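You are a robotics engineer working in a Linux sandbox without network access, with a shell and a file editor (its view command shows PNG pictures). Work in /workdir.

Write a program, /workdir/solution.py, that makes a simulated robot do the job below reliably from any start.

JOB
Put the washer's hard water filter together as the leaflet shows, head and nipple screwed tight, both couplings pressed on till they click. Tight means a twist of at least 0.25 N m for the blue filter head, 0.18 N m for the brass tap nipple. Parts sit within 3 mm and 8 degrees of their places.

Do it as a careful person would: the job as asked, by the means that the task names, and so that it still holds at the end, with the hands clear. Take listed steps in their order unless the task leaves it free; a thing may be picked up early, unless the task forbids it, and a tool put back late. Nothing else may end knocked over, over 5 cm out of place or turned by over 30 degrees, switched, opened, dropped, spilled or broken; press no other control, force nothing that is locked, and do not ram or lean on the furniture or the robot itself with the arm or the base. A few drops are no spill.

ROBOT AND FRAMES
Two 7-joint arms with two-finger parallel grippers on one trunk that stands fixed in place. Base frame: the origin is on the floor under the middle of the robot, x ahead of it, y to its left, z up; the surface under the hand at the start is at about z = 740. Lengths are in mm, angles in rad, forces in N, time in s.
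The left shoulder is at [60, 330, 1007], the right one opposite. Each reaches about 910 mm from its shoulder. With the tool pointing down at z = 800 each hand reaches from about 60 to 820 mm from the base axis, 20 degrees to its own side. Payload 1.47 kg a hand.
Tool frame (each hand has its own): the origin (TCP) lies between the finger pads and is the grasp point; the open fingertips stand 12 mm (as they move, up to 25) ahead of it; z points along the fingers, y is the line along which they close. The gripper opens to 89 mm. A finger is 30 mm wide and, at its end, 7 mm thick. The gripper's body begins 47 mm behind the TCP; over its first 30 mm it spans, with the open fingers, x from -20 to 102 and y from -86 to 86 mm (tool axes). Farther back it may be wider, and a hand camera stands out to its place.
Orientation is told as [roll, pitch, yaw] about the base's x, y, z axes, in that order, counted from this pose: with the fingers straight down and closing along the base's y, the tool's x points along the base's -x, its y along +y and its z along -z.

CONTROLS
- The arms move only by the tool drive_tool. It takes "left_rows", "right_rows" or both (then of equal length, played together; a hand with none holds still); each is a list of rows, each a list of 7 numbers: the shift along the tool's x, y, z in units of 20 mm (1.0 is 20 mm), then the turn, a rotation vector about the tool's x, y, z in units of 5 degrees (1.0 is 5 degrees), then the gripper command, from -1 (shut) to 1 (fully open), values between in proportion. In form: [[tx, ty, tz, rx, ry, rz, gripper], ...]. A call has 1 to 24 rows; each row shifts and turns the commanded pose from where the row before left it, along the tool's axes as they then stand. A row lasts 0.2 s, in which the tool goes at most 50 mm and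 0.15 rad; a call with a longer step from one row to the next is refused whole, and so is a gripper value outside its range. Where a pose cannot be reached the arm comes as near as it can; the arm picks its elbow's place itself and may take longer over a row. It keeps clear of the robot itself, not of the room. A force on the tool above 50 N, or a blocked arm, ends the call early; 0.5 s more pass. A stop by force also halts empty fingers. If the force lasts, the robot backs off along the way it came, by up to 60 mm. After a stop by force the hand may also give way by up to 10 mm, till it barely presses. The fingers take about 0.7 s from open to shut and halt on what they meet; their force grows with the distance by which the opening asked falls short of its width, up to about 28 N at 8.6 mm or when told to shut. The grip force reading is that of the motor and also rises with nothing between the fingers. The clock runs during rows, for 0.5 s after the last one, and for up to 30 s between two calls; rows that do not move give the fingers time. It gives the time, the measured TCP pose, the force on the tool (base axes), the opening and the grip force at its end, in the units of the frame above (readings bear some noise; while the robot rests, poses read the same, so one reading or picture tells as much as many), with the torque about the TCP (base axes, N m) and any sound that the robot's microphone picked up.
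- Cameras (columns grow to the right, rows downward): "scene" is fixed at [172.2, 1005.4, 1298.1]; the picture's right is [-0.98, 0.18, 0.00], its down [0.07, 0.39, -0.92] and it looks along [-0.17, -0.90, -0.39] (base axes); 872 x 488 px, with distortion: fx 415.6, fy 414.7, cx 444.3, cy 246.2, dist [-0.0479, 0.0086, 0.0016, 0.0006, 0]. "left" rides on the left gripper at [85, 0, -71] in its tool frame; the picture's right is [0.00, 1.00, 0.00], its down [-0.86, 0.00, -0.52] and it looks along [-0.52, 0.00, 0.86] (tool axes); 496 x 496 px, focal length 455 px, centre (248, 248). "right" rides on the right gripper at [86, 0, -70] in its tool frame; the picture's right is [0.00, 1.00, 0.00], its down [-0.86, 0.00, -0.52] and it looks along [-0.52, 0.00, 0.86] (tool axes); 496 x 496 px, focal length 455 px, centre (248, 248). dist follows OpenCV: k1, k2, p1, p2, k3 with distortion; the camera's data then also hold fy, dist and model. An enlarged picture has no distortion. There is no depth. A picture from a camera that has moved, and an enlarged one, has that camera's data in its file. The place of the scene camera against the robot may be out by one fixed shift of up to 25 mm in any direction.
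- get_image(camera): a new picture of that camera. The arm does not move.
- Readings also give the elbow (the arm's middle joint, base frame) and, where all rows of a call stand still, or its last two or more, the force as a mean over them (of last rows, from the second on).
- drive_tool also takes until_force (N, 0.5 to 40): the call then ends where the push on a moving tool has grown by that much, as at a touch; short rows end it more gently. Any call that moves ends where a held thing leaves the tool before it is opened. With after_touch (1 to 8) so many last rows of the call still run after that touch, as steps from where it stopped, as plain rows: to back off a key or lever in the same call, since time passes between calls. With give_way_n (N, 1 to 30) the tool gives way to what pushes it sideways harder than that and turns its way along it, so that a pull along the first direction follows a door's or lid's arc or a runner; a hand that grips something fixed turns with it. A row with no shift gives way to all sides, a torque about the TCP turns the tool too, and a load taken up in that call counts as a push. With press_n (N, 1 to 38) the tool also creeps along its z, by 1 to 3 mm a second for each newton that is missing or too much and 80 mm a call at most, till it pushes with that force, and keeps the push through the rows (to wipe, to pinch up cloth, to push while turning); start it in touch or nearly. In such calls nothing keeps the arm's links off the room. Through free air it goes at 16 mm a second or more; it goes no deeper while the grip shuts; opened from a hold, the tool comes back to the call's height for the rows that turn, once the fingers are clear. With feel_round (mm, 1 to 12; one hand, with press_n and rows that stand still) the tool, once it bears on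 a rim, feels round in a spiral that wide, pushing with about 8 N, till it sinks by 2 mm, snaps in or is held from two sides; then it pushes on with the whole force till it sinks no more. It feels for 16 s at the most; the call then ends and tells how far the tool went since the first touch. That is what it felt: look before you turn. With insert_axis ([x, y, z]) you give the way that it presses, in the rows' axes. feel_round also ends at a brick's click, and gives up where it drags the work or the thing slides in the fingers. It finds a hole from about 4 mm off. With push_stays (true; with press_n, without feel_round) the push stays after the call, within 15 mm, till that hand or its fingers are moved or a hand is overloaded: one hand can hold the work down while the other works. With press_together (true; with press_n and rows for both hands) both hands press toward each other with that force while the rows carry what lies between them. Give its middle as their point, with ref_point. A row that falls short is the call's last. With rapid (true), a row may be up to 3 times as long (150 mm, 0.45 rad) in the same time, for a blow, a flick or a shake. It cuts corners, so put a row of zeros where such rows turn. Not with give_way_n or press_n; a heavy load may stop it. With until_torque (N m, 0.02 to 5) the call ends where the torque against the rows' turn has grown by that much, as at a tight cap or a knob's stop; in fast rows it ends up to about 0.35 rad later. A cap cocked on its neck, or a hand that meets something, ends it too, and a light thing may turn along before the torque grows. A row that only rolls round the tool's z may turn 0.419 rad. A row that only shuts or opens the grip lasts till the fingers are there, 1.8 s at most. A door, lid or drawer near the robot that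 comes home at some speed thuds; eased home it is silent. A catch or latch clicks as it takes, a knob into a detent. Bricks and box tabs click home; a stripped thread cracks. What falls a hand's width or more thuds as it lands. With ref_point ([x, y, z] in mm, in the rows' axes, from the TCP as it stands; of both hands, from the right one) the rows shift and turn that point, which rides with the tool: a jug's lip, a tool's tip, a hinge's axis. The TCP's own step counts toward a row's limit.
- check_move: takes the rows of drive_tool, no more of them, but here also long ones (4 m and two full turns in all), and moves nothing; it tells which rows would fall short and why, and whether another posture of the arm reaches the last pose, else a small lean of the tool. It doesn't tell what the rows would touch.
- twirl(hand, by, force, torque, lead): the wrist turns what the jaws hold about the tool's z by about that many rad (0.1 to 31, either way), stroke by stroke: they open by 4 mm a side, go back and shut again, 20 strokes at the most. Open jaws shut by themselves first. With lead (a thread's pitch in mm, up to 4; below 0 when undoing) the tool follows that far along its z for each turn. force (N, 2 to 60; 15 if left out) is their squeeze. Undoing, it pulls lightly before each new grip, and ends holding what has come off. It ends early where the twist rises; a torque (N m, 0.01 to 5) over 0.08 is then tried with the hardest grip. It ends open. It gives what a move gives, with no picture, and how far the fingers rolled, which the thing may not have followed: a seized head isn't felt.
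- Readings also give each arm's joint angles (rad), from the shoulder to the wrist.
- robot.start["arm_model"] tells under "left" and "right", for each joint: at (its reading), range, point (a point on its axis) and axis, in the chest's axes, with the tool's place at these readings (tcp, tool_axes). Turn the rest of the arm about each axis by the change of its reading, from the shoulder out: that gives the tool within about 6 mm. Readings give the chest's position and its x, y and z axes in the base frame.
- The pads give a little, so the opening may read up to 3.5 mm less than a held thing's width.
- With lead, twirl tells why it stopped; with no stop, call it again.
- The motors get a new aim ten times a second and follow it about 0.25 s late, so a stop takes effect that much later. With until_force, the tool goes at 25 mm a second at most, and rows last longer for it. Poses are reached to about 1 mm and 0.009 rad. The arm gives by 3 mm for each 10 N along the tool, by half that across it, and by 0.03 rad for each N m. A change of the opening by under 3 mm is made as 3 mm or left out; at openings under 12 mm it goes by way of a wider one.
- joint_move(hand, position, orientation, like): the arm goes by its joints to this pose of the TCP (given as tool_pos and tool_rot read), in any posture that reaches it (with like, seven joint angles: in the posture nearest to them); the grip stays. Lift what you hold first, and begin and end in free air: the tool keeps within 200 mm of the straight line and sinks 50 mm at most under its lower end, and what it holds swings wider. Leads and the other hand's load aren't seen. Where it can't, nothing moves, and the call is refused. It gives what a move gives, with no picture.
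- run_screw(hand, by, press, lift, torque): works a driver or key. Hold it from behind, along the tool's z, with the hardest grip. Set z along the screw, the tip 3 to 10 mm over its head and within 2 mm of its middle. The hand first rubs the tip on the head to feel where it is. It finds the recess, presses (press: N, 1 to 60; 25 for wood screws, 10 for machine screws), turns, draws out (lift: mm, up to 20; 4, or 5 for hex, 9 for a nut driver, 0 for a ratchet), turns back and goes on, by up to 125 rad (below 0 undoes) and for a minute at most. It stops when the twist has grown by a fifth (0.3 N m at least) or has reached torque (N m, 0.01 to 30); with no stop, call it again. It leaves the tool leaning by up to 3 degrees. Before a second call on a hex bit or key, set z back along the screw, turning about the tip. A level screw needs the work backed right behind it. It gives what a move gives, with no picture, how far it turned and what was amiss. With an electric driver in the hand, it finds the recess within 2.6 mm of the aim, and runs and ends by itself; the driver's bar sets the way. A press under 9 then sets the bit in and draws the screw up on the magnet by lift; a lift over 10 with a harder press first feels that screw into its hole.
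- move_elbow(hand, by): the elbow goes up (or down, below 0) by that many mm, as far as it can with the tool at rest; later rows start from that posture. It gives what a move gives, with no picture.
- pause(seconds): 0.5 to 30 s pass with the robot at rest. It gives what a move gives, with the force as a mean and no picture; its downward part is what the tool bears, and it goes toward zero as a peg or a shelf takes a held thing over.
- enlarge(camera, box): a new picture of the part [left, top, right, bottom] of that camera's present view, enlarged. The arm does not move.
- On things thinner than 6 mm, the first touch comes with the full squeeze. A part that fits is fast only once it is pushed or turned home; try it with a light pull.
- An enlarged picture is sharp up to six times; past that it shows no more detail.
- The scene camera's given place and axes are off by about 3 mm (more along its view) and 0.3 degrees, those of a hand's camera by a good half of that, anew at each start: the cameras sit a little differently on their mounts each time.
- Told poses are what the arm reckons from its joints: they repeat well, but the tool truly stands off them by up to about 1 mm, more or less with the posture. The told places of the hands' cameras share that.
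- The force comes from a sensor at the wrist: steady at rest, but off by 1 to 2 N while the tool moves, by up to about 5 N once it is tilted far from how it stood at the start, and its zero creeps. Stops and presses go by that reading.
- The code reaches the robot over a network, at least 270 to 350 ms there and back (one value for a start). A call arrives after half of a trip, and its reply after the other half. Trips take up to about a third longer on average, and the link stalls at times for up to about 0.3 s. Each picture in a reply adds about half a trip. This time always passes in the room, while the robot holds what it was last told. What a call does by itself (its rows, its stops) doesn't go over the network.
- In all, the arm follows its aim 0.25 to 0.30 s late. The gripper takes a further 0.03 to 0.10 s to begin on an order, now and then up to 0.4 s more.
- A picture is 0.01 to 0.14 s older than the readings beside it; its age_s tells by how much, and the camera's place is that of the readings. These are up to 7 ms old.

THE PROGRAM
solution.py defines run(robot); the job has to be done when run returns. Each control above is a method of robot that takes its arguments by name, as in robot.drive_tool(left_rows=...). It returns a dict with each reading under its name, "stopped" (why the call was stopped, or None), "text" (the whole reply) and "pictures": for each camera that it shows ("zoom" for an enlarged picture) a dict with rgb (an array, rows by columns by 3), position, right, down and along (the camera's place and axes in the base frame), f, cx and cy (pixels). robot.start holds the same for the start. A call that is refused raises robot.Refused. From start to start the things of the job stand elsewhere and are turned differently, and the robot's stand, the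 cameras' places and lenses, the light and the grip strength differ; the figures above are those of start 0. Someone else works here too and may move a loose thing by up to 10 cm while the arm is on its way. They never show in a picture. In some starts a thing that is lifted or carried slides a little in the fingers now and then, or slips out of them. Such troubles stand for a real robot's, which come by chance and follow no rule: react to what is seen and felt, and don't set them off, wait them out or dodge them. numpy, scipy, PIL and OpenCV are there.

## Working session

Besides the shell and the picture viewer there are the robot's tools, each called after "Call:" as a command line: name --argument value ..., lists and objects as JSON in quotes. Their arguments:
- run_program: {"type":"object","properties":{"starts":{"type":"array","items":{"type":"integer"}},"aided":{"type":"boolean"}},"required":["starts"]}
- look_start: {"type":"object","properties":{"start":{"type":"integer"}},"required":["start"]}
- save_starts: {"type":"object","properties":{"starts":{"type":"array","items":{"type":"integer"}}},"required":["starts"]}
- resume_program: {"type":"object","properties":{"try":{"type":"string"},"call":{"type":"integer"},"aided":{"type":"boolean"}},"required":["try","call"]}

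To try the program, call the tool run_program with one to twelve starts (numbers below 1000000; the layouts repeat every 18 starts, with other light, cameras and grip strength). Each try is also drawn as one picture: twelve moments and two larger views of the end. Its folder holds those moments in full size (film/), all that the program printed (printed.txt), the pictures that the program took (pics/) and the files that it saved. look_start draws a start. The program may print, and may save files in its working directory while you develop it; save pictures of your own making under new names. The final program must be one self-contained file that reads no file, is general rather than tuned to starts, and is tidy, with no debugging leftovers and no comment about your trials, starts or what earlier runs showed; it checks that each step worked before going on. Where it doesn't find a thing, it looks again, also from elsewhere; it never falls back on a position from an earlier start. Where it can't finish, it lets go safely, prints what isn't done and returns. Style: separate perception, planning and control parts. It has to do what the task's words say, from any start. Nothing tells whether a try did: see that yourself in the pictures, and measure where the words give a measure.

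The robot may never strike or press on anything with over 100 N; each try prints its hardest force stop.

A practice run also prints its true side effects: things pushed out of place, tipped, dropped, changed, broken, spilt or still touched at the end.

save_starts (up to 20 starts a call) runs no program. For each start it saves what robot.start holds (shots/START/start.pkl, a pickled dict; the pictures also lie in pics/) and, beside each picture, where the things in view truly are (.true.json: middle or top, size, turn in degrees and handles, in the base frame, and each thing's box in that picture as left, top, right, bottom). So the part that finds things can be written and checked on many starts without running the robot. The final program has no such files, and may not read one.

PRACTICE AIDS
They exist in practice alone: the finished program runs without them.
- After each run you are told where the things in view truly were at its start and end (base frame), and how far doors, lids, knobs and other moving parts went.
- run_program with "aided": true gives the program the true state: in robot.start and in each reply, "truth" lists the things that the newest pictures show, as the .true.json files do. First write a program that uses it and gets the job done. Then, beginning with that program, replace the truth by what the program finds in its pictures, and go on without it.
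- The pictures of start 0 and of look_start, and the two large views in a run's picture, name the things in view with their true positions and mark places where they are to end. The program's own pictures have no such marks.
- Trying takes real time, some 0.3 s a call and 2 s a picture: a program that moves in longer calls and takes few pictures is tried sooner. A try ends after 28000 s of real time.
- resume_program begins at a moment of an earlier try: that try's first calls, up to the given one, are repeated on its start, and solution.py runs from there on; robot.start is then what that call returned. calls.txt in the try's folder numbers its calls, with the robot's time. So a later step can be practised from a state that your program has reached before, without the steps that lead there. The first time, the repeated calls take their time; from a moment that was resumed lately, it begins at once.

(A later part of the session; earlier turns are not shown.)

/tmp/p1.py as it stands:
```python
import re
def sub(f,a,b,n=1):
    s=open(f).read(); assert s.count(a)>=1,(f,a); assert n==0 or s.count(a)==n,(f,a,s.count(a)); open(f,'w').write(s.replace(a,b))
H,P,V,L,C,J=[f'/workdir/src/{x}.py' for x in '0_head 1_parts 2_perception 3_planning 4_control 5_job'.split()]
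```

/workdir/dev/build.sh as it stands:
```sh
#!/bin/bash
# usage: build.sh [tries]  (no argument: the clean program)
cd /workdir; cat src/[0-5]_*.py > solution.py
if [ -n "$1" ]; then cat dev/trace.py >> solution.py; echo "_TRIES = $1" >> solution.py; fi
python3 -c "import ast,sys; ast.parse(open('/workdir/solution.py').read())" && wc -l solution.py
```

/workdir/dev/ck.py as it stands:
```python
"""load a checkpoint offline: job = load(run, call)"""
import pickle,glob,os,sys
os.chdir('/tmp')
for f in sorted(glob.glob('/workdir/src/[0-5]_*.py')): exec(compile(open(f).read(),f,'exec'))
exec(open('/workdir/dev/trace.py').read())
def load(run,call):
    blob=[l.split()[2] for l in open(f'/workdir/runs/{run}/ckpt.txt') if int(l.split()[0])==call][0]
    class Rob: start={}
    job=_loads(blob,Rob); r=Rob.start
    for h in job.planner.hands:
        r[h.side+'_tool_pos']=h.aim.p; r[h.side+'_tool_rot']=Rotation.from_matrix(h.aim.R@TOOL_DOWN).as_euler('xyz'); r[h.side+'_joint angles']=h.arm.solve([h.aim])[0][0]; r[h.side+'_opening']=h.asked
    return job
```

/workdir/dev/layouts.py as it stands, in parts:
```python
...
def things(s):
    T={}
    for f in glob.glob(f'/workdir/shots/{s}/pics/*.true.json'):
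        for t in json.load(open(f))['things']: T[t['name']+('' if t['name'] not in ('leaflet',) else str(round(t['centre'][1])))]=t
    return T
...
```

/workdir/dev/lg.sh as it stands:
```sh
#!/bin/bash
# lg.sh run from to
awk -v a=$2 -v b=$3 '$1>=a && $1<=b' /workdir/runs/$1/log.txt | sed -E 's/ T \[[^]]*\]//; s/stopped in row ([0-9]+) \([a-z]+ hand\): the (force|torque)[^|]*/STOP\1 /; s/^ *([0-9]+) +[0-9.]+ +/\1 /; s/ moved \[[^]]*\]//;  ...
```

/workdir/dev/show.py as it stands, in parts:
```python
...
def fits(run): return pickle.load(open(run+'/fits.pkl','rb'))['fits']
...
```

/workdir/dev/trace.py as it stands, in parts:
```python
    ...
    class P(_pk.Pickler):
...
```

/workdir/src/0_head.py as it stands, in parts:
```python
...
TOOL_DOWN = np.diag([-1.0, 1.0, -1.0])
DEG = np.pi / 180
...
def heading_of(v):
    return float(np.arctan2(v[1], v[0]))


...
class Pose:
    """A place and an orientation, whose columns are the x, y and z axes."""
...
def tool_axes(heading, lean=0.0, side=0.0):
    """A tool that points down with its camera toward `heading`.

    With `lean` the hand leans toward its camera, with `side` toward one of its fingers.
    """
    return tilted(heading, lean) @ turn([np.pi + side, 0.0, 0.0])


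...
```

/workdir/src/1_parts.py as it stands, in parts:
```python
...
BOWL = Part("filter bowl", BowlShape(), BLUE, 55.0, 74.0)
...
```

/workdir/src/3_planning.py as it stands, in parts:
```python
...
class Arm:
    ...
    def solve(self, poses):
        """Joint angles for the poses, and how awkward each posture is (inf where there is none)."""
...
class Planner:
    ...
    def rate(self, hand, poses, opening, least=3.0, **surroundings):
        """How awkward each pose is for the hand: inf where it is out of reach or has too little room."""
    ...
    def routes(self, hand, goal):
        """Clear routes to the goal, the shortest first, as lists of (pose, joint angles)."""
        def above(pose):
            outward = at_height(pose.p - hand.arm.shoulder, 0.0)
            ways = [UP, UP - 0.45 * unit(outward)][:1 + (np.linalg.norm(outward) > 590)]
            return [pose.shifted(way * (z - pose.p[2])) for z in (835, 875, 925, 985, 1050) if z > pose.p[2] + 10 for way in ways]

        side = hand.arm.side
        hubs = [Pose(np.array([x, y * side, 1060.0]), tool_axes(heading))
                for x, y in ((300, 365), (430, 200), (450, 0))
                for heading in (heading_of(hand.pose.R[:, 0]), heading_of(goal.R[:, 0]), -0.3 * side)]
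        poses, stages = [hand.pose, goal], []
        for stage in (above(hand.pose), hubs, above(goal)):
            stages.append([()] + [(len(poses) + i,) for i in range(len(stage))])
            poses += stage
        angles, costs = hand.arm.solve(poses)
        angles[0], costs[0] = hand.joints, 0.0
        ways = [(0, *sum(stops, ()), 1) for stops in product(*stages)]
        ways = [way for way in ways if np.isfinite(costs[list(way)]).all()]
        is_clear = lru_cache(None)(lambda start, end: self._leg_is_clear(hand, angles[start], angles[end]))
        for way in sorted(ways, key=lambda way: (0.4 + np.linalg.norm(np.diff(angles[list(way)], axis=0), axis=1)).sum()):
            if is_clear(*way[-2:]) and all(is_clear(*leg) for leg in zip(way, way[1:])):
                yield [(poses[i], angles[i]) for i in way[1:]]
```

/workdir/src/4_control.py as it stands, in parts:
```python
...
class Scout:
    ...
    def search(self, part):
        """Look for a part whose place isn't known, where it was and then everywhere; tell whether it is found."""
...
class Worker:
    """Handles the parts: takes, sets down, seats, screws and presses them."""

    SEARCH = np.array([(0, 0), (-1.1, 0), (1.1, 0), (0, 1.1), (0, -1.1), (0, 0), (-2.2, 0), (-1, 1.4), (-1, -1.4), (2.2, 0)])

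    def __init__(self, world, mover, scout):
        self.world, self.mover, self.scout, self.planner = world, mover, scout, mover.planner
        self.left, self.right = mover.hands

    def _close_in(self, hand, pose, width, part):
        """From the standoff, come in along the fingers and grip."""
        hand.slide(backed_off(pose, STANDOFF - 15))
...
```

```bash
cd /workdir; python3 - <<'E'
import pickle,glob,collections
W=collections.defaultdict(list)
for f in glob.glob('runs/0[234]*_start*/fits.pkl'):
    try: r=pickle.load(open(f,'rb'))['room']
    except Exception as e: continue
    W[int(f.split('start')[1].split('/')[0])%18].append((r[1],r[0]))
for k in sorted(W): print(k,sorted(set(w for w,n in W[k])),sorted(set(n for w,n in W[k])))
E
cat > /tmp/d2.py <<'E'
exec(open('/workdir/dev/ck.py').read())
import time
job=load('040_start230',193); P=job.planner; W=job.world; R=P.hands[0].link.reading
W.things={BOWL:W.things[BOWL]}; W.rest=None; W.room.back[:]=900; W.room.clutter=[]
def put(h,p):
    R[h.side+'_tool_pos']=p.p; R[h.side+'_tool_rot']=Rotation.from_matrix(p.R@TOOL_DOWN).as_euler('xyz'); R[h.side+'_joint angles']=h.arm.solve([p])[0][0]
for wall in (-487.5,-477.5,-540):
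  W.room.wall=wall; rng=np.random.default_rng(0); h=P.hands[1]; put(P.hands[0],P.hands[0].arm.parking)
  ps=[Pose(np.array([rng.uniform(260,700),rng.uniform(-450,230),rng.uniform(800,1000)]),tool_axes(rng.uniform(-np.pi,np.pi),rng.uniform(-.5,.9))) for _ in range(400)]
  c=P.rate(h,ps,89,8.); ps=[p for p,k in zip(ps,c) if k<8][:70]; bad=[0,0]; t=time.time()
  for a,b in zip(ps,ps[1:]):
    put(h,a)
    if next(P.routes(h,h.arm.parking),None) is None: bad[0]+=1; print('  park',a.p.round(),round(heading_of(a.R[:,0])/DEG))
    if next(P.routes(h,b),None) is None: bad[1]+=1; print('  leg',a.p.round(),b.p.round())
  print(wall,len(ps),bad,round(time.time()-t))
E
python3 /tmp/d2.py 2>/dev/null | grep -v "^  "; sed -i 's/for x, y in ((300, 365), (430, 200), (450, 0))/for x, y in ((300, 365), (520, 340), (430, 200), (450, 0))/' src/3_planning.py; python3 /tmp/d2.py 2>/dev/null
```

```text
0 [-597.5, -592.5, -587.5] [277.5]
1 [-492.5, -487.5] [277.5, 282.5]
2 [-497.5, -492.5] [327.5, 332.5]
3 [-492.5, -490.0] [250.0, 277.5, 282.5]
4 [-597.5, -592.5] [427.5]
5 [-497.5, -492.5] [427.5, 432.5]
6 [-542.5] [377.5]
7 [-497.5, -492.5] [327.5, 332.5]
8 [-497.5, -492.5, -490.0] [250.0, 377.5, 382.5]
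9 [-497.5, -492.5] [277.5, 282.5]
10 [-492.5, -487.5] [327.5]
11 [-542.5, -537.5] [227.5, 232.5]
12 [-592.5] [327.5, 332.5]
13 [-542.5] [277.5]
14 [-492.5, -487.5] [277.5, 282.5]
15 [-497.5, -492.5] [327.5, 332.5]
16 [-497.5, -492.5] [227.5, 232.5]
17 [-497.5, -492.5] [277.5, 282.5]
-487.5 70 [13, 1] 5
-477.5 70 [36, 0] 5
-540 70 [0, 0] 2
-487.5 70 [0, 0] 4
  park [ 356. -399.  910.] -111
-477.5 70 [1, 0] 5
-540 70 [0, 0] 3
```

```bash
cd /workdir; W=190 dev/lg.sh 040_start232 352 475 | grep -v "pause\|REFUSED\|rows[1368] g11 \[\|rows6 g11 f6" | cut -c1-140 | head -90
```

```text
353 SEAT right yellow coupling
354 R joint [340.3, 182.5, 996.4] h-44 l0 dq0.02 F [0.4, 0.3, -0.6] o 22.4 
355 fit_landmark p92 tap nipple m0.81 at [340.3 182.1 872. ] tilt 0.0 h75 err [ 0.3 1.1 -0. ] true tilt 0
356 fit_in_hand p93 yellow coupling m0.55 at [341. 181.6 975.9] tilt 0.2 h1 err [ 2. -0.4 3.9] true tilt 0
360 R rows10 g11 f12 [339.9, 183.5, 936.8] h-44 l0 F [0.2, -0.3, 0.0] o 22.4 stopped in row 10 
364 fit_landmark p94 tap nipple m0.81 at [340.3 182.1 872. ] tilt 0.0 h75 err [ 0.3 1.1 -0. ] true tilt 0
365 fit_in_hand p95 yellow coupling m0.55 at [340.8 182.8 976.3] tilt 0.2 h1 err [ 1.8 -0.2 3.3] true tilt 0
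369 R rows10 g11 f12 [338.0, 184.6, 937.5] h-44 l0 F [0.2, 0.4, 0.3] o 22.4 stopped in row 10 
373 fit_landmark p96 tap nipple m0.80 at [340.2 182.2 872. ] tilt 0.0 h75 err [ 0.2 1.2 -0. ] true tilt 0
374 fit_in_hand p97 yellow coupling m0.57 at [339.8 183. 976. ] tilt 0.2 h1 err [ 1.8 -1. 3. ] true tilt 1
378 R rows10 g11 f12 [339.2, 183.6, 936.5] h-44 l0 F [-0.1, -0.8, 0.5] o 22.4 stopped in row 10 
382 fit_landmark p98 tap nipple m0.80 at [340.3 182.3 872. ] tilt 0.0 h75 err [ 0.3 0.3 -0. ] true tilt 0
383 fit_in_hand p99 yellow coupling m0.57 at [340.5 181.7 976.8] tilt 0.6 h1 err [ 2.5 -1.3 3.8] true tilt 1
387 R rows10 g11 f12 [337.2, 183.7, 937.4] h-44 l0 F [-0.6, -0.2, 0.3] o 22.4 stopped in row 10 
391 fit_landmark p100 tap nipple m0.81 at [340.6 182.3 872. ] tilt 0.0 h75 err [ 0.6 0.3 -0. ] true tilt 0
392 fit_in_hand p101 yellow coupling m0.57 at [339.4 182. 975.9] tilt 0.1 h1 err [ 2.4 -1. 2.9] true tilt 2
396 R rows10 g11 f12 [340.4, 185.1, 937.5] h-44 l0 F [-0.4, -0.3, 0.7] o 22.4 stopped in row 10 
400 fit_landmark p102 tap nipple m0.80 at [340.6 182.5 872. ] tilt 0.0 h75 err [-0.4 0.5 -0. ] true tilt 0
401 fit_in_hand p103 yellow coupling m0.56 at [342.1 183.2 976. ] tilt 0.5 h1 err [ 2.1 -0.8 3. ] true tilt 2
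405 R rows10 g11 f12 [339.8, 184.2, 936.6] h-44 l0 F [-0.4, -0.2, 0.1] o 22.4 stopped in row 10 
409 fit_landmark p104 tap nipple m0.77 at [340.4 182.6 872. ] tilt 0.0 h75 err [-0.6 0.6 -0. ] true tilt 0
410 fit_in_hand p105 yellow coupling m0.56 at [341.2 182.8 975.8] tilt 0.3 h1 err [ 2.2 -1.2 3.8] true tilt 2
414 R rows10 g11 f12 [337.1, 186.9, 937.4] h-44 l0 F [0.1, 0.4, -0.5] o 22.4 stopped in row 10 
418 R joint [339.0, 184.4, 996.3] h-44 l0 dq0.00 F [0.0, 0.1, -0.6] o 22.4 
419 fit_landmark p106 tap nipple m0.82 at [340.6 182.7 872. ] tilt 0.0 h75 err [-0.4 0.7 -0. ] true tilt 0
420 fit_in_hand p107 yellow coupling m0.56 at [340.7 183.3 976.3] tilt 0.3 h1 err [ 1.7 -0.7 3.3] true tilt 3
424 R rows10 g11 f12 [337.8, 184.9, 936.2] h-44 l0 F [0.3, 0.1, -0.1] o 22.4 stopped in row 10 
428 fit_landmark p108 tap nipple m0.82 at [340.8 182.9 872. ] tilt 0.0 h75 err [-0.2 0.9 -0. ] true tilt 0
429 fit_in_hand p109 yellow coupling m0.54 at [338.9 183.2 976.1] tilt 0.3 h1 err [ 1.9 -0.8 3.1] true tilt 7
433 R rows10 g11 f12 [339.4, 185.8, 935.5] h-44 l0 F [-0.6, -0.2, 0.0] o 22.4 stopped in row 10 
437 R joint [339.8, 183.9, 996.4] h-44 l0 dq0.02 F [0.1, 0.8, -0.8] o 22.4 
438 fit_landmark p110 tap nipple m0.81 at [341.1 183. 872. ] tilt 0.0 h75 err [ 0.1 1. -0. ] true tilt 0
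439 fit_in_hand p111 yellow coupling m0.55 at [341.3 182.8 975.8] tilt 0.1 h1 err [ 1.3 -1.2 2.8] true tilt 7
443 R rows10 g11 f12 [341.7, 183.0, 938.4] h-44 l0 F [0.2, 0.0, -0.1] o 22.4 stopped in row 10 
446 TROUBLE Trouble the yellow coupling does not go into its seat
446 MAKE_SAFE
446 SET_DOWN right yellow coupling@[420. -80. 763.] t0 h-150
447 R joint [421.5, -80.2, 811.0] h165 l0 dq0.03 F [0.0, 0.5, -0.7] o 22.1 
448 R rows13 g11 f3.5 [421.2, -80.4, 790.9] h165 l0 F [-0.1, 0.3, 0.0] o 22.1 stopped in row 5 (
449 R rows1 g40 [421.2, -80.4, 790.9] h165 l0 F [-0.1, 0.4, -0.1] o 40.0 
450 R rows7 g40 [421.7, -80.4, 866.0] h165 l0 F [0.3, 0.8, -0.1] o 40.0 
450 FIT yellow coupling
450 STATION_BOWL
450 TAKE left yellow coupling cost 0.1
451 L rows1 g40 [260.2, 529.9, 1080.3] h-50 l0 F [-0.2, -0.6, -0.5] o 40.3 
452 R joint [279.5, -364.5, 1079.8] h80 l0 dq0.04 F [0.6, 0.5, -0.1] o 40.0 
453 L joint [420.2, -80.2, 858.8] h-0 l0 dq0.02 F [-0.1, -0.1, -0.5] o 40.3 
454 recheck p112 yellow coupling m0.76 at [418.2 -78.8 763. ] tilt 0.0 h-0 err [ 0.2 1.2 -0. ] true tilt 0
455 L rows1 g40 [418.0, -79.2, 843.8] h-0 l0 F [-0.7, -0.7, -0.7] o 40.3 
456 L rows10 g40 f5 [418.0, -78.8, 783.5] h-0 l0 F [-0.4, -0.7, -0.2] o 40.3 
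458 SEAT left yellow coupling
459 L joint [341.5, 183.4, 997.5] h0 l0 dq0.02 F [-0.3, -0.6, -0.8] o 22.4 
460 fit_landmark p113 tap nipple m0.79 at [339.8 183.1 872. ] tilt 0.0 h75 err [-1.2 1.1 -0. ] true tilt 0
461 fit_in_hand p114 yellow coupling m0.54 at [340.2 182.7 976.5] tilt 0.3 h0 err [-0.8 0.7 -0.5] true tilt 0
465 L rows10 g11 f12 [341.0, 182.7, 929.6] h0 l0 F [-0.8, -0.7, 3.0] o 22.4 
466 L rows24 g11 f38 [345.4, 181.1, 917.6] h0 l1 F [-5.2, 4.2, 32.0] o 22.4 heard: snap
468 L rows1 g34 [344.5, 181.5, 917.3] h0 l1 F [-0.3, -0.3, -0.2] o 34.3 
469 L rows7 g34 [343.6, 181.6, 992.2] h0 l1 F [-0.1, -0.1, -0.5] o 34.3 
469 INSPECT yellow coupling
470 L rows1 g89 [343.7, 181.5, 992.1] h0 l1 F [0.0, -0.2, -0.4] o 88.9 
471 L joint [324.4, 287.4, 967.8] h101 l24 dq0.00 F [0.0, -0.4, -0.5] o 88.9 
472 recheck p115 filter bowl m0.69 at [341.4 182.8 791. ] tilt 0.0 h76 err [0.3 1.3 0. ] true tilt 0 yaw 76.0
473 fit_height p116 yellow coupling m0.76 at [341.6 183. 898.1] tilt 0.5 h76 err [-0.4 1. 0.1] true tilt 0
473 FIT grey coupling
473 STATION_BOWL
473 TAKE right grey coupling cost 4.1
474 L joint [259.9, 530.3, 1080.0] h-50 l0 dq0.06 F [-0.3, -0.1, -0.4] o 88.9 
475 R joint [528.8, -98.9, 832.6] h-86 l35 dq0.01 F [0.2, 0.6, -0.3] o 40.0 
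```

```bash
cd /workdir; cat > /tmp/stop.py <<'E'
import re,glob,numpy as np,collections
HM={'steel strainer':(12,102),'white cartridge':(36,102),'green divider':(12,102),'orange cartridge':(26,102),'filter head':(31,102),'screen washer':(14,122),'tap nipple':(38,122),'yellow coupling':(46,151),'grey coupling':(46,28)}
D=collections.defaultdict(list)
for f in sorted(glob.glob('runs/0[234]*_start*/log.txt')):
    r=int(f.split('/')[1][:3])
    if r<29 or r in(30,32,33,34,36,37,38): continue
    part=None; z={}; last=None
    for l in open(f):
        m=re.search(r'SEAT (left|right) (.*)',l)
        if m: part=m.group(2).strip(); s=m.group(1)[0].upper(); last=None; n=0; continue
        if re.search(r' (FIT|MAKE_SAFE|INSPECT|PEER|TAKE) ',l+' '): part=None
        if part not in HM: continue
        m=re.search(s+r' (joint|rows\S+)(.*?) \[(.*?)\]',l)
        if m:
            tz=float(m.group(3).split(',')[2])
            if m.group(1)=='rows3' and last is not None and 'f' not in m.group(2) and n: D[part].append((last[0]-hz+pz,last[1],f[5:18])); last=None
            pz=tz
        m=re.search(r'fit_in_hand.* at \[(.*?)\].*err \[(.*?)\]',l)
        if m: h,mo=HM[part]; last=(float(m.group(1).split()[2])-h/2-740-mo,float(m.group(2).split()[2])); hz=pz; n=1
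for k,v in D.items():
    print(k,' '.join(f"{a:.1f}/{b:.1f}" for a,b,c in v))
E
python3 /tmp/stop.py
```

```text
filter head 4.2/-0.0
tap nipple 1.1/-0.8 -0.1/-0.5 0.9/-0.2 1.0/-0.0 1.1/-0.6 1.0/-0.1 1.3/-0.1 -0.2/-0.4 1.8/-0.3 1.0/-0.0 1.8/0.2 0.3/-0.3 -0.5/-0.2 2.2/0.4 1.2/0.2 2.0/0.5 2.5/0.3 1.8/0.4 0.7/0.3 1.2/-0.6 0.9/0.1 2.9/-0.0 2.3/-0.6 3.4/-0.8 1.2/-0.7 -1.0/-0.3 0.6/-0.5 1.3/-0.2 3.5/-0.4 0.4/-0.3 0.4/0.2 2.4/-0.4 1.4/0.1 1.8/-0.2 -0.3/0.3
grey coupling -0.4/1.0 -1.8/1.1 -3.1/-1.2 -1.7/0.0 -2.9/0.3 -2.1/0.5 -1.8/-0.0 -2.1/0.1 -1.7/0.5 -1.6/1.1 -1.0/1.0 -2.0/-0.6 -1.7/-0.4 -0.9/0.5 -1.7/-0.1
yellow coupling -2.6/0.2 -1.5/0.1 -0.7/0.5 -1.9/0.8 -1.4/0.3 -2.6/-0.0 -1.2/-0.5 -2.9/-0.8 -1.4/-0.0 0.5/-0.5 4.4/4.1 -2.2/0.0 -2.4/0.5 -1.9/0.2 -1.7/0.3 2.3/3.9 2.9/3.3 2.3/3.0 3.2/3.8 2.6/2.9 1.8/3.0 2.8/3.8 2.2/3.3 0.8/3.1 3.8/2.8
screen washer -2.8/0.2 -3.2/-0.3 -0.7/0.3 0.7/1.2 -1.7/0.8 0.4/1.3 -0.9/0.9 -0.5/0.9 -0.1/0.5 -0.0/0.9 0.6/0.8 -2.6/0.0 -1.8/0.5 -2.6/-0.2 -1.8/0.1
white cartridge -4.2/0.0 -4.5/0.0 -18.3/1.0 -18.9/1.4 -18.8/0.7 -19.0/1.6 -18.8/0.8 -19.0/1.2 -18.5/1.8 -18.2/1.6 -18.6/0.8 -3.8/1.6
```

```bash
cd /workdir; python3 - <<'E'
exec(open('/tmp/p1.py').read())
sub(C,'[(0, 0), (-1.1, 0), (1.1, 0), (0, 1.1), (0, -1.1), (0, 0), (-2.2, 0), (-1, 1.4), (-1, -1.4), (2.2, 0)]','[(0, 0), (-1.1, 0), (1.1, 0), (0, 1.1), (0, -1.1), (2.3, 0), (-2.2, 0), (0, 0)]')
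E
grep -h -o "heard: [a-z, ]*" runs/0{29,31,35,39,40}_*/log.txt | sort | uniq -c; grep -h "twirl" runs/040_start224/log.txt | cut -c1-330; W=190 dev/lg.sh 040_start225 30 44 | cut -c1-150;  W=190 dev/lg.sh 040_start232 34 46 | cut -c1-150; dev/build.sh 12; python3 dev/fake.py "range(2,18,7)" 2>&1 | cut -c1-60
```

```text
    102 heard: snap
     10 heard: snap 
     17 heard: thud
      2 heard: thud 
 203  422.0     R twirl [500.0, -123.2, 862.0] h-68 l0 F [-0.1, -0.2, 0.0] T [0.04, -0.02, 0.01] o 68.7 fingers rolled: 7.994 | strokes: 4
 205  461.0     R twirl [499.9, -124.1, 859.1] h13 l1 F [0.1, -0.3, -0.1] T [0.06, 0.01, 0.01] o 68.7 fingers rolled: 7.994 | strokes: 4
 207  487.8     R twirl [499.2, -122.6, 857.2] h69 l0 F [0.5, -0.1, -0.4] T [0.02, 0.06, 0.0] o 67.9 fingers rolled: 2.985 | strokes: 4 | stopped: the twist at the wrist rose to the torque asked for
 284  660.9     R twirl [499.1, -123.4, 894.4] h-68 l0 F [0.3, -0.4, -0.4] T [0.07, 0.02, 0.0] o 41.2 fingers rolled: 7.994 | strokes: 4
 286  699.8     R twirl [498.9, -123.5, 891.9] h14 l0 F [0.4, -0.4, 0.1] T [0.08, 0.04, 0.0] o 41.2 fingers rolled: 7.994 | strokes: 4
 288  725.6     R twirl [498.3, -124.5, 890.3] h7 l0 F [0.7, -0.3, 0.0] T [0.07, 0.09, 0.0] o 41.2 fingers rolled: 2.88 | strokes: 4 | stopped: the twist at the wrist rose to the torque asked for
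30 R rows1 g79 [513.2, -261.3, 1171.3] h165 l7 F [0.2, 0.2, 0.1] o 78.8 
31 R joint [460.9, -378.1, 910.7] h135 l0 dq0.05 F [0.3, 0.0, 0.1] o 78.8 
32 recheck p22 filter bowl m0.76 at [ 462. -378.5 791. ] tilt 0.0 h57 err [-1.1 -0.7 0. ] true tilt 0 yaw 57.0
33 R rows1 g79 [462.1, -378.1, 896.1] h135 l0 F [0.6, 0.1, 0.2] o 78.8 
34 R rows10 g79 f5 [461.8, -378.8, 835.8] h135 l0 F [0.3, -0.2, 0.1] o 78.8 
35 R rows1 g44 [461.7, -378.7, 836.0] h135 l0 F [0.3, 0.4, 0.9] o 53.5 
36 R rows3 g44 [462.5, -379.0, 865.7] h135 l0 F [-0.9, -0.4, 2.9] o 44.3 stopped in row 3 (right hand): the held thing left the tool; the commanded po
36 TROUBLE Trouble the filter bowl has slipped
36 MAKE_SAFE
37 R rows1 g0 [462.9, -379.2, 865.8] h135 l0 F [0.6, 0.0, 0.2] o 0.0 
38 R rows6 g0 f15 [462.7, -379.0, 920.5] h135 l0 F [0.5, 0.0, -0.1] o 0.0 
38 FIT steel strainer
39 R rows1 g89 [462.8, -379.1, 920.5] h135 l0 F [0.5, 0.0, 0.1] o 88.8 
40 R joint [429.7, -199.9, 1060.5] h17 l0 dq0.02 F [0.6, -0.1, 0.0] o 88.8 
41 R joint [397.2, -395.7, 1030.5] h-165 l11 dq0.03 F [0.6, 0.0, -0.1] o 88.8 
43 identify p24 filter bowl m0.78 at [ 466. -383.4 791. ] tilt 0.0 h61 err [-0.6 -0.7 0. ] true tilt 0 yaw 62.0
43 STATION_BOWL
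43 TAKE right filter bowl cost 8.3
44 R rows1 g79 [397.4, -395.6, 1030.4] h-165 l11 F [0.7, 0.0, -0.3] o 78.8 
34 recheck p23 filter bowl m0.69 at [ 574.5 -353.9 791. ] tilt 0.0 h-109 err [-1.3 0.3 0. ] true tilt 0 yaw -110.0
35 R rows1 g79 [574.5, -353.6, 896.3] h-15 l0 F [-0.3, 0.6, 0.2] o 78.8 
36 R rows10 g79 f5 [574.1, -353.8, 835.1] h-15 l0 F [-0.3, 0.4, 0.0] o 78.8 
37 R rows1 g44 [574.3, -353.8, 836.2] h-15 l0 F [0.4, 0.7, 0.2] o 54.3 
38 R rows3 g44 [574.2, -354.1, 864.1] h-15 l0 F [0.3, 0.5, -1.3] o 54.3 
38 SET_DOWN right filter bowl@[340. 180. 791.] t0 h75
39 R joint [567.9, -146.2, 883.4] h48 l0 dq1.39 F [-2.7, 6.8, 0.4] o 43.9 stopped (right hand): the held thing left the tool; the commanded pose is no
39 TROUBLE Trouble the filter bowl has slipped
39 MAKE_SAFE
40 R rows1 g0 [570.8, -155.2, 883.9] h47 l0 F [0.1, 0.4, 0.3] o 0.0 
41 R rows6 g0 f15 [570.9, -155.4, 939.4] h47 l0 F [0.1, 0.3, -0.2] o 0.0 
41 FIT steel strainer
42 R rows1 g89 [570.8, -155.5, 938.9] h47 l0 F [0.1, 0.4, -0.4] o 88.9 
43 R joint [570.9, -155.1, 985.0] h47 l0 dq0.02 F [0.1, 0.6, 0.2] o 88.9 
44 R joint [510.2, -372.7, 1030.2] h-165 l11 dq0.08 F [0.1, -0.1, 0.2] o 88.9 
46 identify p25 filter bowl m0.72 at [ 592.6 -230.6 791. ] tilt 0.0 h-92 err [1.9 2.4 0. ] true tilt 0 yaw -92.0
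46 STATION_BOWL
46 TAKE right filter bowl cost 5.8
2338 solution.py
2 OK  14s jm81 st[440. 120.]75 bowl:r0/5 stee:r0/1 whit:r0/1
9 OK  10s jm84 st[380. 180.]75 bowl:r0/8 stee:r0/2 whit:l0/1
16 OK  9s jm87 st[340. 180.]75 bowl:r0/6 stee:l6/4 whit:r0/1
```

Call:
run_program --starts '[236,237,238,239,240,241,242,243,244,245,246,247]' --aided true

```text
start 236: the program ran to its end; ended at 944 s after 425 calls; force stops 0; side effects: none; picture: runs/041_start236/film.png
truly, at the start (base frame, mm): clear filter bowl middle [487.0, -245.0, 791.0], turned -97.0 degrees; steel strainer middle [621.0, -31.0, 746.0], turned 12.0 degrees; white pleated cartridge middle [395.0, 6.0, 758.0], turned 134.0 degrees; green divider middle [518.0, 36.0, 746.0], turned 99.0 degrees; orange descaler cartridge middle [634.0, 185.0, 753.0], turned 106.0 degrees; black sealing ring middle [610.0, 77.0, 755.0], turned -82.0 degrees; red screen washer middle [549.0, -69.0, 747.0], turned -42.0 degrees; blue filter head middle [678.0, -250.0, 755.0], turned -15.0 degrees; brass tap nipple middle [679.0, -73.0, 754.0], turned 85.0 degrees; yellow hose coupling middle [501.0, -346.0, 752.0], turned 24.0 degrees; grey hose coupling middle [394.0, -89.0, 752.0], turned 152.0 degrees; wooden ring rest middle [610.0, 77.0, 746.0], turned -82.0 degrees; white guide roller middle [640.0, 420.0, 748.0], turned -90.0 degrees
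truly, at the end (base frame, mm): clear filter bowl middle [443.0, 136.0, 791.0], turned 73.0 degrees; steel strainer middle [437.0, 117.0, 758.0], turned 18.0 degrees; white pleated cartridge middle [437.0, 117.0, 782.0], turned 108.0 degrees; green divider middle [437.0, 117.0, 806.0], turned 104.0 degrees; orange descaler cartridge middle [437.0, 117.0, 825.0], turned 104.0 degrees; black sealing ring middle [437.0, 116.0, 828.0], turned -75.0 degrees; red screen washer middle [437.0, 117.0, 857.0], turned -44.0 degrees; blue filter head middle [437.0, 117.0, 846.0], turned -25.0 degrees; brass tap nipple middle [437.0, 117.0, 872.0], turned -144.0 degrees; grey hose coupling middle [454.0, 170.0, 775.0], turned 157.0 degrees
Trying again: the sealing ring has slipped.
Trying again: the grey coupling has slipped.
The filter is put together.

start 237: the program ran to its end; ended at 1087 s after 480 calls; force stops 0; side effects: none; picture: runs/041_start237/film.png
truly, at the start (base frame, mm): clear filter bowl middle [427.0, -189.0, 791.0], turned 178.0 degrees; steel strainer middle [597.0, -159.0, 746.0], turned -6.0 degrees; white pleated cartridge middle [421.0, 139.0, 758.0], turned 92.0 degrees; green divider middle [458.0, 62.0, 746.0], turned -132.0 degrees; orange descaler cartridge middle [541.0, 236.0, 753.0], turned -10.0 degrees; black sealing ring middle [571.0, 31.0, 755.0], turned -74.0 degrees; red screen washer middle [475.0, -271.0, 747.0], turned -19.0 degrees; blue filter head middle [404.0, -81.0, 755.0], turned -97.0 degrees; brass tap nipple middle [616.0, -211.0, 754.0], turned 177.0 degrees; yellow hose coupling middle [438.0, -383.0, 752.0], turned 170.0 degrees; grey hose coupling middle [586.0, -359.0, 752.0],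 turned -152.0 degrees; wooden ring rest middle [571.0, 31.0, 746.0], turned -74.0 degrees
truly, at the end (base frame, mm): clear filter bowl middle [422.0, -187.0, 791.0], turned 53.0 degrees; steel strainer middle [410.0, -203.0, 758.0], turned 1.0 degrees; white pleated cartridge middle [409.0, -203.0, 782.0], turned 91.0 degrees; green divider middle [409.0, -203.0, 806.0], turned -149.0 degrees; orange descaler cartridge middle [410.0, -204.0, 825.0], turned -15.0 degrees; black sealing ring middle [410.0, -204.0, 828.0], turned -80.0 degrees; blue filter head middle [410.0, -203.0, 846.0], turned -117.0 degrees; grey hose coupling middle [443.0, -159.0, 775.0], turned -160.0 degrees
Trying again: the filter bowl is not where it was.
The filter is put together.

start 238: the program ran to its end; ended at 1048 s after 439 calls; force stops 0; side effects: none; picture: runs/041_start238/film.png
truly, at the start (base frame, mm): clear filter bowl middle [603.0, -294.0, 791.0], turned -89.0 degrees; steel strainer middle [609.0, -168.0, 746.0], turned 10.0 degrees; white pleated cartridge middle [487.0, -291.0, 758.0], turned -59.0 degrees; green divider middle [670.0, -218.0, 746.0], turned -1.0 degrees; orange descaler cartridge middle [504.0, -206.0, 753.0], turned 176.0 degrees; black sealing ring middle [652.0, -1.0, 755.0], turned -69.0 degrees; red screen washer middle [693.0, -492.0, 747.0], turned 164.0 degrees; blue filter head middle [510.0, -437.0, 755.0], turned 42.0 degrees; brass tap nipple middle [756.0, -292.0, 754.0], turned -52.0 degrees; yellow hose coupling middle [476.0, -41.0, 752.0], turned 95.0 degrees; grey hose coupling middle [517.0, -141.0, 752.0], turned -164.0 degrees; wooden ring rest middle [652.0, -1.0, 746.0], turned -69.0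 degrees
truly, at the end (base frame, mm): clear filter bowl middle [522.0, 77.0, 791.0], turned 74.0 degrees; steel strainer middle [517.0, 57.0, 758.0], turned -7.0 degrees; white pleated cartridge middle [517.0, 57.0, 782.0], turned -67.0 degrees; green divider middle [516.0, 58.0, 806.0], turned -2.0 degrees; orange descaler cartridge middle [516.0, 58.0, 825.0], turned 177.0 degrees; black sealing ring middle [516.0, 57.0, 828.0], turned -63.0 degrees; blue filter head middle [516.0, 58.0, 846.0], turned 34.0 degrees; brass tap nipple middle [516.0, 58.0, 872.0], turned -93.0 degrees; yellow hose coupling middle [516.0, 58.0, 898.0], turned 42.0 degrees; grey hose coupling middle [532.0, 112.0, 775.0], turned -103.0 degrees
Trying again: the steel strainer has slipped.
Trying again: the tap nipple has slipped.
Trying again: the yellow coupling has slipped.
The filter is put together.

start 239: the program ran to its end; ended at 1038 s after 456 calls; force stops 0; side effects: none; picture: runs/041_start239/film.png
truly, at the start (base frame, mm): clear filter bowl middle [700.0, -211.0, 791.0], turned -115.0 degrees; steel strainer middle [650.0, 156.0, 746.0], turned -124.0 degrees; white pleated cartridge middle [703.0, 90.0, 758.0], turned 7.0 degrees; green divider middle [539.0, -118.0, 746.0], turned -80.0 degrees; orange descaler cartridge middle [646.0, 245.0, 753.0], turned -144.0 degrees; black sealing ring middle [754.0, -6.0, 755.0], turned -72.0 degrees; red screen washer middle [563.0, -385.0, 747.0], turned 87.0 degrees; blue filter head middle [615.0, -41.0, 755.0], turned 134.0 degrees; brass tap nipple middle [500.0, -218.0, 754.0], turned 157.0 degrees; yellow hose coupling middle [605.0, -133.0, 752.0], turned -81.0 degrees; grey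 hose coupling middle [603.0, -428.0, 752.0], turned -145.0 degrees; white guide roller middle [740.0, 520.0, 748.0], turned -90.0 degrees; white guide roller middle [740.0, 470.0, 748.0], turned -90.0 degrees; white guide roller middle [740.0, 420.0, 748.0], turned -90.0 degrees; black spacer middle [795.0, 520.0, 749.0], turned -90.0 degrees; black spacer middle [795.0, 465.0, 749.0], turned -90.0 degrees
truly, at the end (base frame, mm): clear filter bowl middle [523.0, 39.0, 791.0], turned 75.0 degrees; steel strainer middle [518.0, 19.0, 758.0], turned -143.0 degrees; white pleated cartridge middle [518.0, 20.0, 782.0], turned 10.0 degrees; green divider middle [517.0, 19.0, 806.0], turned -84.0 degrees; orange descaler cartridge middle [518.0, 19.0, 825.0], turned -136.0 degrees; black sealing ring middle [517.0, 19.0, 828.0], turned -71.0 degrees; blue filter head middle [518.0, 19.0, 846.0], turned 121.0 degrees; yellow hose coupling middle [518.0, 19.0, 898.0], turned 104.0 degrees; grey hose coupling middle [532.0, 73.0, 775.0], turned -179.0 degrees
Trying again: the fingers missed the steel strainer.
Trying again: the steel strainer is not where it was.
The filter is put together.

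start 240: the program ran to its end; ended at 901 s after 392 calls; force stops 0; side effects: none; picture: runs/041_start240/film.png
truly, at the start (base frame, mm): clear filter bowl middle [630.0, -109.0, 791.0], turned -92.0 degrees; steel strainer middle [452.0, -100.0, 746.0], turned 119.0 degrees; white pleated cartridge middle [676.0, -233.0, 758.0], turned -46.0 degrees; green divider middle [581.0, 12.0, 746.0], turned -169.0 degrees; orange descaler cartridge middle [466.0, -175.0, 753.0], turned -162.0 degrees; black sealing ring middle [700.0, 13.0, 755.0], turned -91.0 degrees; red screen washer middle [508.0, -76.0, 747.0], turned -164.0 degrees; blue filter head middle [661.0, -382.0, 755.0], turned -74.0 degrees; brass tap nipple middle [543.0, -197.0, 754.0], turned -12.0 degrees; yellow hose coupling middle [708.0, -163.0, 752.0], turned 178.0 degrees; grey hose coupling middle [454.0, -358.0, 752.0], turned 86.0 degrees; wooden ring rest middle [700.0, 13.0, 746.0], turned -91.0 degrees
truly, at the end (base frame, mm): clear filter bowl middle [483.0, 42.0, 791.0], turned 74.0 degrees; steel strainer middle [478.0, 22.0, 758.0], turned 117.0 degrees; white pleated cartridge middle [477.0, 22.0, 782.0], turned -44.0 degrees; green divider middle [478.0, 22.0, 806.0], turned -174.0 degrees; orange descaler cartridge middle [477.0, 22.0, 825.0], turned -147.0 degrees; black sealing ring middle [477.0, 22.0, 828.0], turned -92.0 degrees; red screen washer middle [478.0, 23.0, 857.0], turned -165.0 degrees; blue filter head middle [478.0, 22.0, 846.0], turned -87.0 degrees; brass tap nipple middle [478.0, 22.0, 872.0], turned -77.0 degrees; yellow hose coupling middle [478.0, 22.0, 898.0], turned 73.0 degrees; grey hose coupling middle [494.0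, 76.0, 775.0], turned 148.0 degrees
The filter is put together.

start 241: the program ran to its end; ended at 905 s after 386 calls; force stops 0; side effects: none; picture: runs/041_start241/film.png
truly, at the start (base frame, mm): clear filter bowl middle [551.0, -101.0, 791.0], turned 41.0 degrees; steel strainer middle [428.0, -184.0, 746.0], turned 60.0 degrees; white pleated cartridge middle [589.0, 191.0, 758.0], turned -177.0 degrees; green divider middle [382.0, 59.0, 746.0], turned -66.0 degrees; orange descaler cartridge middle [669.0, -173.0, 753.0], turned 135.0 degrees; black sealing ring middle [717.0, 7.0, 755.0], turned -120.0 degrees; red screen washer middle [373.0, -126.0, 747.0], turned 120.0 degrees; blue filter head middle [537.0, 30.0, 755.0], turned 124.0 degrees; brass tap nipple middle [748.0, -89.0, 754.0], turned 107.0 degrees; yellow hose coupling middle [558.0, -245.0, 752.0], turned 148.0 degrees; grey hose coupling middle [549.0, -403.0, 752.0], turned 104.0 degrees
truly, at the end (base frame, mm): clear filter bowl middle [443.0, -40.0, 791.0], turned 72.0 degrees; steel strainer middle [437.0, -59.0, 758.0], turned 59.0 degrees; white pleated cartridge middle [437.0, -59.0, 782.0], turned 179.0 degrees; green divider middle [437.0, -59.0, 806.0], turned -62.0 degrees; orange descaler cartridge middle [437.0, -59.0, 825.0], turned 131.0 degrees; black sealing ring middle [437.0, -58.0, 828.0], turned -125.0 degrees; red screen washer middle [436.0, -58.0, 857.0], turned 115.0 degrees; blue filter head middle [437.0, -59.0, 846.0], turned 108.0 degrees; brass tap nipple middle [437.0, -59.0, 872.0], turned 14.0 degrees; grey hose coupling middle [454.0, -5.0, 775.0], turned 144.0 degrees
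The filter is put together.

start 242: the program ran to its end; ended at 935 s after 404 calls; force stops 0; side effects: none; picture: runs/041_start242/film.png
truly, at the start (base frame, mm): clear filter bowl middle [521.0, -108.0, 791.0], turned -37.0 degrees; steel strainer middle [558.0, 8.0, 746.0], turned 129.0 degrees; white pleated cartridge middle [495.0, 92.0, 758.0], turned 153.0 degrees; green divider middle [734.0, -261.0, 746.0], turned -144.0 degrees; orange descaler cartridge middle [668.0, -148.0, 753.0], turned 153.0 degrees; black sealing ring middle [622.0, 102.0, 755.0], turned -98.0 degrees; red screen washer middle [744.0, -356.0, 747.0], turned -15.0 degrees; blue filter head middle [631.0, -274.0, 755.0], turned 87.0 degrees; brass tap nipple middle [756.0, -174.0, 754.0], turned -119.0 degrees; yellow hose coupling middle [738.0, -93.0, 752.0], turned 1.0 degrees; grey hose coupling middle [505.0, -295.0, 752.0], turned -115.0 degrees; wooden ring rest middle [622.0, 102.0, 746.0], turned -98.0 degrees
truly, at the end (base frame, mm): clear filter bowl middle [499.0, -106.0, 791.0], turned 72.0 degrees; steel strainer middle [493.0, -125.0, 758.0], turned 113.0 degrees; white pleated cartridge middle [492.0, -125.0, 782.0], turned 153.0 degrees; green divider middle [492.0, -125.0, 806.0], turned -147.0 degrees; orange descaler cartridge middle [492.0, -125.0, 825.0], turned 153.0 degrees; black sealing ring middle [493.0, -125.0, 828.0], turned -119.0 degrees; blue filter head middle [493.0, -125.0, 846.0], turned 80.0 degrees; brass tap nipple middle [493.0, -125.0, 872.0], turned 72.0 degrees; yellow hose coupling middle [493.0, -125.0, 898.0], turned 68.0 degrees; grey hose coupling middle [511.0, -72.0, 775.0], turned 175.0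 degrees
Trying again: the fingers missed the steel strainer.
Trying again: the steel strainer is not where it was.
The filter is put together.

start 243: the program ran to its end; ended at 929 s after 403 calls; force stops 0; side effects: none; picture: runs/041_start243/film.png
truly, at the start (base frame, mm): clear filter bowl middle [473.0, -362.0, 791.0], turned 57.0 degrees; steel strainer middle [448.0, 104.0, 746.0], turned 106.0 degrees; white pleated cartridge middle [400.0, -25.0, 758.0], turned 108.0 degrees; green divider middle [521.0, -232.0, 746.0], turned -121.0 degrees; orange descaler cartridge middle [585.0, 201.0, 753.0], turned -41.0 degrees; black sealing ring middle [607.0, 67.0, 755.0], turned -74.0 degrees; red screen washer middle [454.0, 16.0, 747.0], turned -67.0 degrees; blue filter head middle [615.0, -146.0, 755.0], turned 11.0 degrees; brass tap nipple middle [543.0, -75.0, 754.0], turned 125.0 degrees; yellow hose coupling middle [407.0, -156.0, 752.0], turned 172.0 degrees; grey hose coupling middle [527.0, -170.0, 752.0], turned -109.0 degrees; wooden ring rest middle [607.0, 67.0, 746.0], turned -74.0 degrees; leaflet middle [792.0, 27.0, 873.0], turned -90.0 degrees
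truly, at the end (base frame, mm): clear filter bowl middle [384.0, 196.0, 791.0], turned 75.0 degrees; steel strainer middle [378.0, 177.0, 758.0], turned 104.0 degrees; white pleated cartridge middle [378.0, 176.0, 782.0], turned 110.0 degrees; green divider middle [379.0, 177.0, 806.0], turned -106.0 degrees; orange descaler cartridge middle [378.0, 177.0, 825.0], turned -44.0 degrees; black sealing ring middle [379.0, 176.0, 828.0], turned -72.0 degrees; red screen washer middle [379.0, 176.0, 857.0], turned -64.0 degrees; blue filter head middle [378.0, 177.0, 846.0], turned -1.0 degrees; brass tap nipple middle [378.0, 177.0, 872.0], turned 103.0 degrees; yellow hose coupling middle [378.0, 177.0, 898.0], turned 104.0 degrees; grey hose coupling middle [393.0, 231.0, 775.0], turned 119.0 degrees
Trying again: the fingers missed the tap nipple.
Trying again: the tap nipple is not where it was.
Trying again: no clear way for the right hand.
The filter is put together.

start 244: the program ran to its end; ended at 977 s after 421 calls; force stops 0; side effects: none; picture: runs/041_start244/film.png
truly, at the start (base frame, mm): clear filter bowl middle [637.0, 179.0, 791.0], turned 166.0 degrees; steel strainer middle [435.0, 157.0, 746.0], turned -30.0 degrees; white pleated cartridge middle [536.0, -108.0, 758.0], turned 129.0 degrees; green divider middle [412.0, -23.0, 746.0], turned 111.0 degrees; orange descaler cartridge middle [494.0, -12.0, 753.0], turned 57.0 degrees; black sealing ring middle [635.0, -16.0, 755.0], turned -104.0 degrees; red screen washer middle [463.0, 73.0, 747.0], turned -126.0 degrees; blue filter head middle [623.0, -174.0, 755.0], turned -144.0 degrees; brass tap nipple middle [459.0, -261.0, 754.0], turned 17.0 degrees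; yellow hose coupling middle [588.0, -357.0, 752.0], turned -156.0 degrees; grey hose coupling middle [575.0, -436.0, 752.0], turned -103.0 degrees; wooden ring rest middle [635.0, -16.0, 746.0], turned -104.0 degrees; leaflet middle [841.0, -114.0, 873.0], turned -82.0 degrees
truly, at the end (base frame, mm): clear filter bowl middle [447.0, -126.0, 791.0], turned 76.0 degrees; steel strainer middle [441.0, -145.0, 758.0], turned -29.0 degrees; white pleated cartridge middle [441.0, -145.0, 782.0], turned 128.0 degrees; green divider middle [442.0, -145.0, 806.0], turned 106.0 degrees; orange descaler cartridge middle [442.0, -145.0, 825.0], turned 62.0 degrees; black sealing ring middle [441.0, -146.0, 828.0], turned -101.0 degrees; red screen washer middle [442.0, -146.0, 857.0], turned -125.0 degrees; blue filter head middle [442.0, -145.0, 846.0], turned -151.0 degrees; brass tap nipple middle [442.0, -145.0, 872.0], turned 82.0 degrees; yellow hose coupling middle [442.0, -145.0, 898.0], turned 109.0 degrees; grey hose coupling middle [455.0, -91.0, 775.0], turned -133.0 degrees
The filter is put together.

start 245: the program ran to its end; ended at 1006 s after 413 calls; force stops 0; side effects: none; picture: runs/041_start245/film.png
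truly, at the start (base frame, mm): clear filter bowl middle [349.0, -226.0, 791.0], turned 73.0 degrees; steel strainer middle [267.0, -239.0, 746.0], turned -102.0 degrees; white pleated cartridge middle [553.0, -189.0, 758.0], turned 146.0 degrees; green divider middle [369.0, -92.0, 746.0], turned -137.0 degrees; orange descaler cartridge middle [469.0, -84.0, 753.0], turned -89.0 degrees; black sealing ring middle [569.0, -9.0, 755.0], turned -90.0 degrees; red screen washer middle [353.0, -395.0, 747.0], turned -34.0 degrees; blue filter head middle [555.0, -413.0, 755.0], turned -121.0 degrees; brass tap nipple middle [412.0, -336.0, 754.0], turned 72.0 degrees; yellow hose coupling middle [436.0, -194.0, 752.0], turned 163.0 degrees; grey hose coupling middle [282.0, -346.0, 752.0], turned 144.0 degrees; wooden ring rest middle [569.0, -9.0, 746.0], turned -90.0 degrees; leaflet middle [755.0, -161.0, 873.0], turned -90.0 degrees
truly, at the end (base frame, mm): clear filter bowl middle [430.0, 60.0, 791.0], turned 74.0 degrees; steel strainer middle [424.0, 41.0, 758.0], turned -22.0 degrees; white pleated cartridge middle [424.0, 41.0, 782.0], turned 143.0 degrees; green divider middle [424.0, 41.0, 806.0], turned -89.0 degrees; orange descaler cartridge middle [424.0, 41.0, 825.0], turned -75.0 degrees; black sealing ring middle [424.0, 41.0, 828.0], turned -87.0 degrees; blue filter head middle [424.0, 41.0, 846.0], turned -132.0 degrees; brass tap nipple middle [424.0, 41.0, 872.0], turned 50.0 degrees; yellow hose coupling middle [424.0, 41.0, 898.0], turned 103.0 degrees; grey hose coupling middle [440.0, 95.0, 775.0], turned 120.0 degrees; white guide roller middle [540.0, 470.0, 748.0], turned -90.0 degrees; white guide roller middle [540.0, 420.0,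 748.0], turned -90.0 degrees
Trying again: no clear way for the left hand.
Trying again: no clear way for the right hand.
The filter is put together.

start 246: the program ran to its end; ended at 1046 s after 430 calls; force stops 0; side effects: none; picture: runs/041_start246/film.png
truly, at the start (base frame, mm): clear filter bowl middle [508.0, -300.0, 791.0], turned 99.0 degrees; steel strainer middle [556.0, 55.0, 746.0], turned -25.0 degrees; white pleated cartridge middle [455.0, 23.0, 758.0], turned 173.0 degrees; green divider middle [439.0, -47.0, 746.0], turned -24.0 degrees; orange descaler cartridge middle [659.0, -246.0, 753.0], turned 178.0 degrees; black sealing ring middle [558.0, -87.0, 755.0], turned -94.0 degrees; red screen washer middle [376.0, -409.0, 747.0], turned -71.0 degrees; blue filter head middle [488.0, -448.0, 755.0], turned -47.0 degrees; brass tap nipple middle [609.0, -510.0, 754.0], turned 134.0 degrees; yellow hose coupling middle [519.0, -174.0, 752.0], turned 111.0 degrees; grey hose coupling middle [433.0, -114.0, 752.0], turned -65.0 degrees; wooden ring rest middle [558.0, -87.0, 746.0], turned -94.0 degrees; leaflet middle [810.0, -171.0, 873.0], turned -90.0 degrees
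truly, at the end (base frame, mm): clear filter bowl middle [448.0, 163.0, 791.0], turned 74.0 degrees; steel strainer middle [442.0, 144.0, 758.0], turned -19.0 degrees; white pleated cartridge middle [442.0, 145.0, 782.0], turned 168.0 degrees; green divider middle [442.0, 144.0, 806.0], turned -21.0 degrees; orange descaler cartridge middle [442.0, 144.0, 825.0], turned 176.0 degrees; black sealing ring middle [442.0, 145.0, 828.0], turned -81.0 degrees; blue filter head middle [442.0, 144.0, 846.0], turned -55.0 degrees; brass tap nipple middle [442.0, 144.0, 872.0], turned 48.0 degrees; yellow hose coupling middle [442.0, 144.0, 898.0], turned -76.0 degrees; grey hose coupling middle [458.0, 198.0, 775.0], turned -63.0 degrees
Trying again: the fingers missed the filter head.
Trying again: the filter head is not where it was.
The filter is put together.

start 247: the program ran to its end; ended at 985 s after 435 calls; force stops 0; side effects: none; picture: runs/041_start247/film.png
truly, at the start (base frame, mm): clear filter bowl middle [562.0, -154.0, 791.0], turned 52.0 degrees; steel strainer middle [626.0, 74.0, 746.0], turned 143.0 degrees; white pleated cartridge middle [524.0, 90.0, 758.0], turned -138.0 degrees; green divider middle [354.0, 16.0, 746.0], turned 86.0 degrees; orange descaler cartridge middle [349.0, -229.0, 753.0], turned 37.0 degrees; black sealing ring middle [554.0, -28.0, 755.0], turned -115.0 degrees; red screen washer middle [564.0, -266.0, 747.0], turned 65.0 degrees; blue filter head middle [396.0, -52.0, 755.0], turned -176.0 degrees; brass tap nipple middle [480.0, -402.0, 754.0], turned 15.0 degrees; yellow hose coupling middle [685.0, -410.0, 752.0], turned 24.0 degrees; grey hose coupling middle [580.0, -358.0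, 752.0], turned -119.0 degrees; wooden ring rest middle [554.0, -28.0, 746.0], turned -115.0 degrees; leaflet middle [797.0, -148.0, 873.0], turned -87.0 degrees
truly, at the end (base frame, mm): clear filter bowl middle [405.0, 137.0, 791.0], turned 75.0 degrees; steel strainer middle [400.0, 118.0, 758.0], turned 155.0 degrees; white pleated cartridge middle [400.0, 117.0, 782.0], turned -136.0 degrees; green divider middle [400.0, 118.0, 806.0], turned 91.0 degrees; orange descaler cartridge middle [400.0, 117.0, 825.0], turned 35.0 degrees; black sealing ring middle [400.0, 117.0, 828.0], turned -104.0 degrees; blue filter head middle [400.0, 118.0, 846.0], turned 174.0 degrees; grey hose coupling middle [415.0, 172.0, 775.0], turned -58.0 degrees
Trying again: the fingers missed the white cartridge.
Trying again: the white cartridge is not where it was.
The filter is put together.
```

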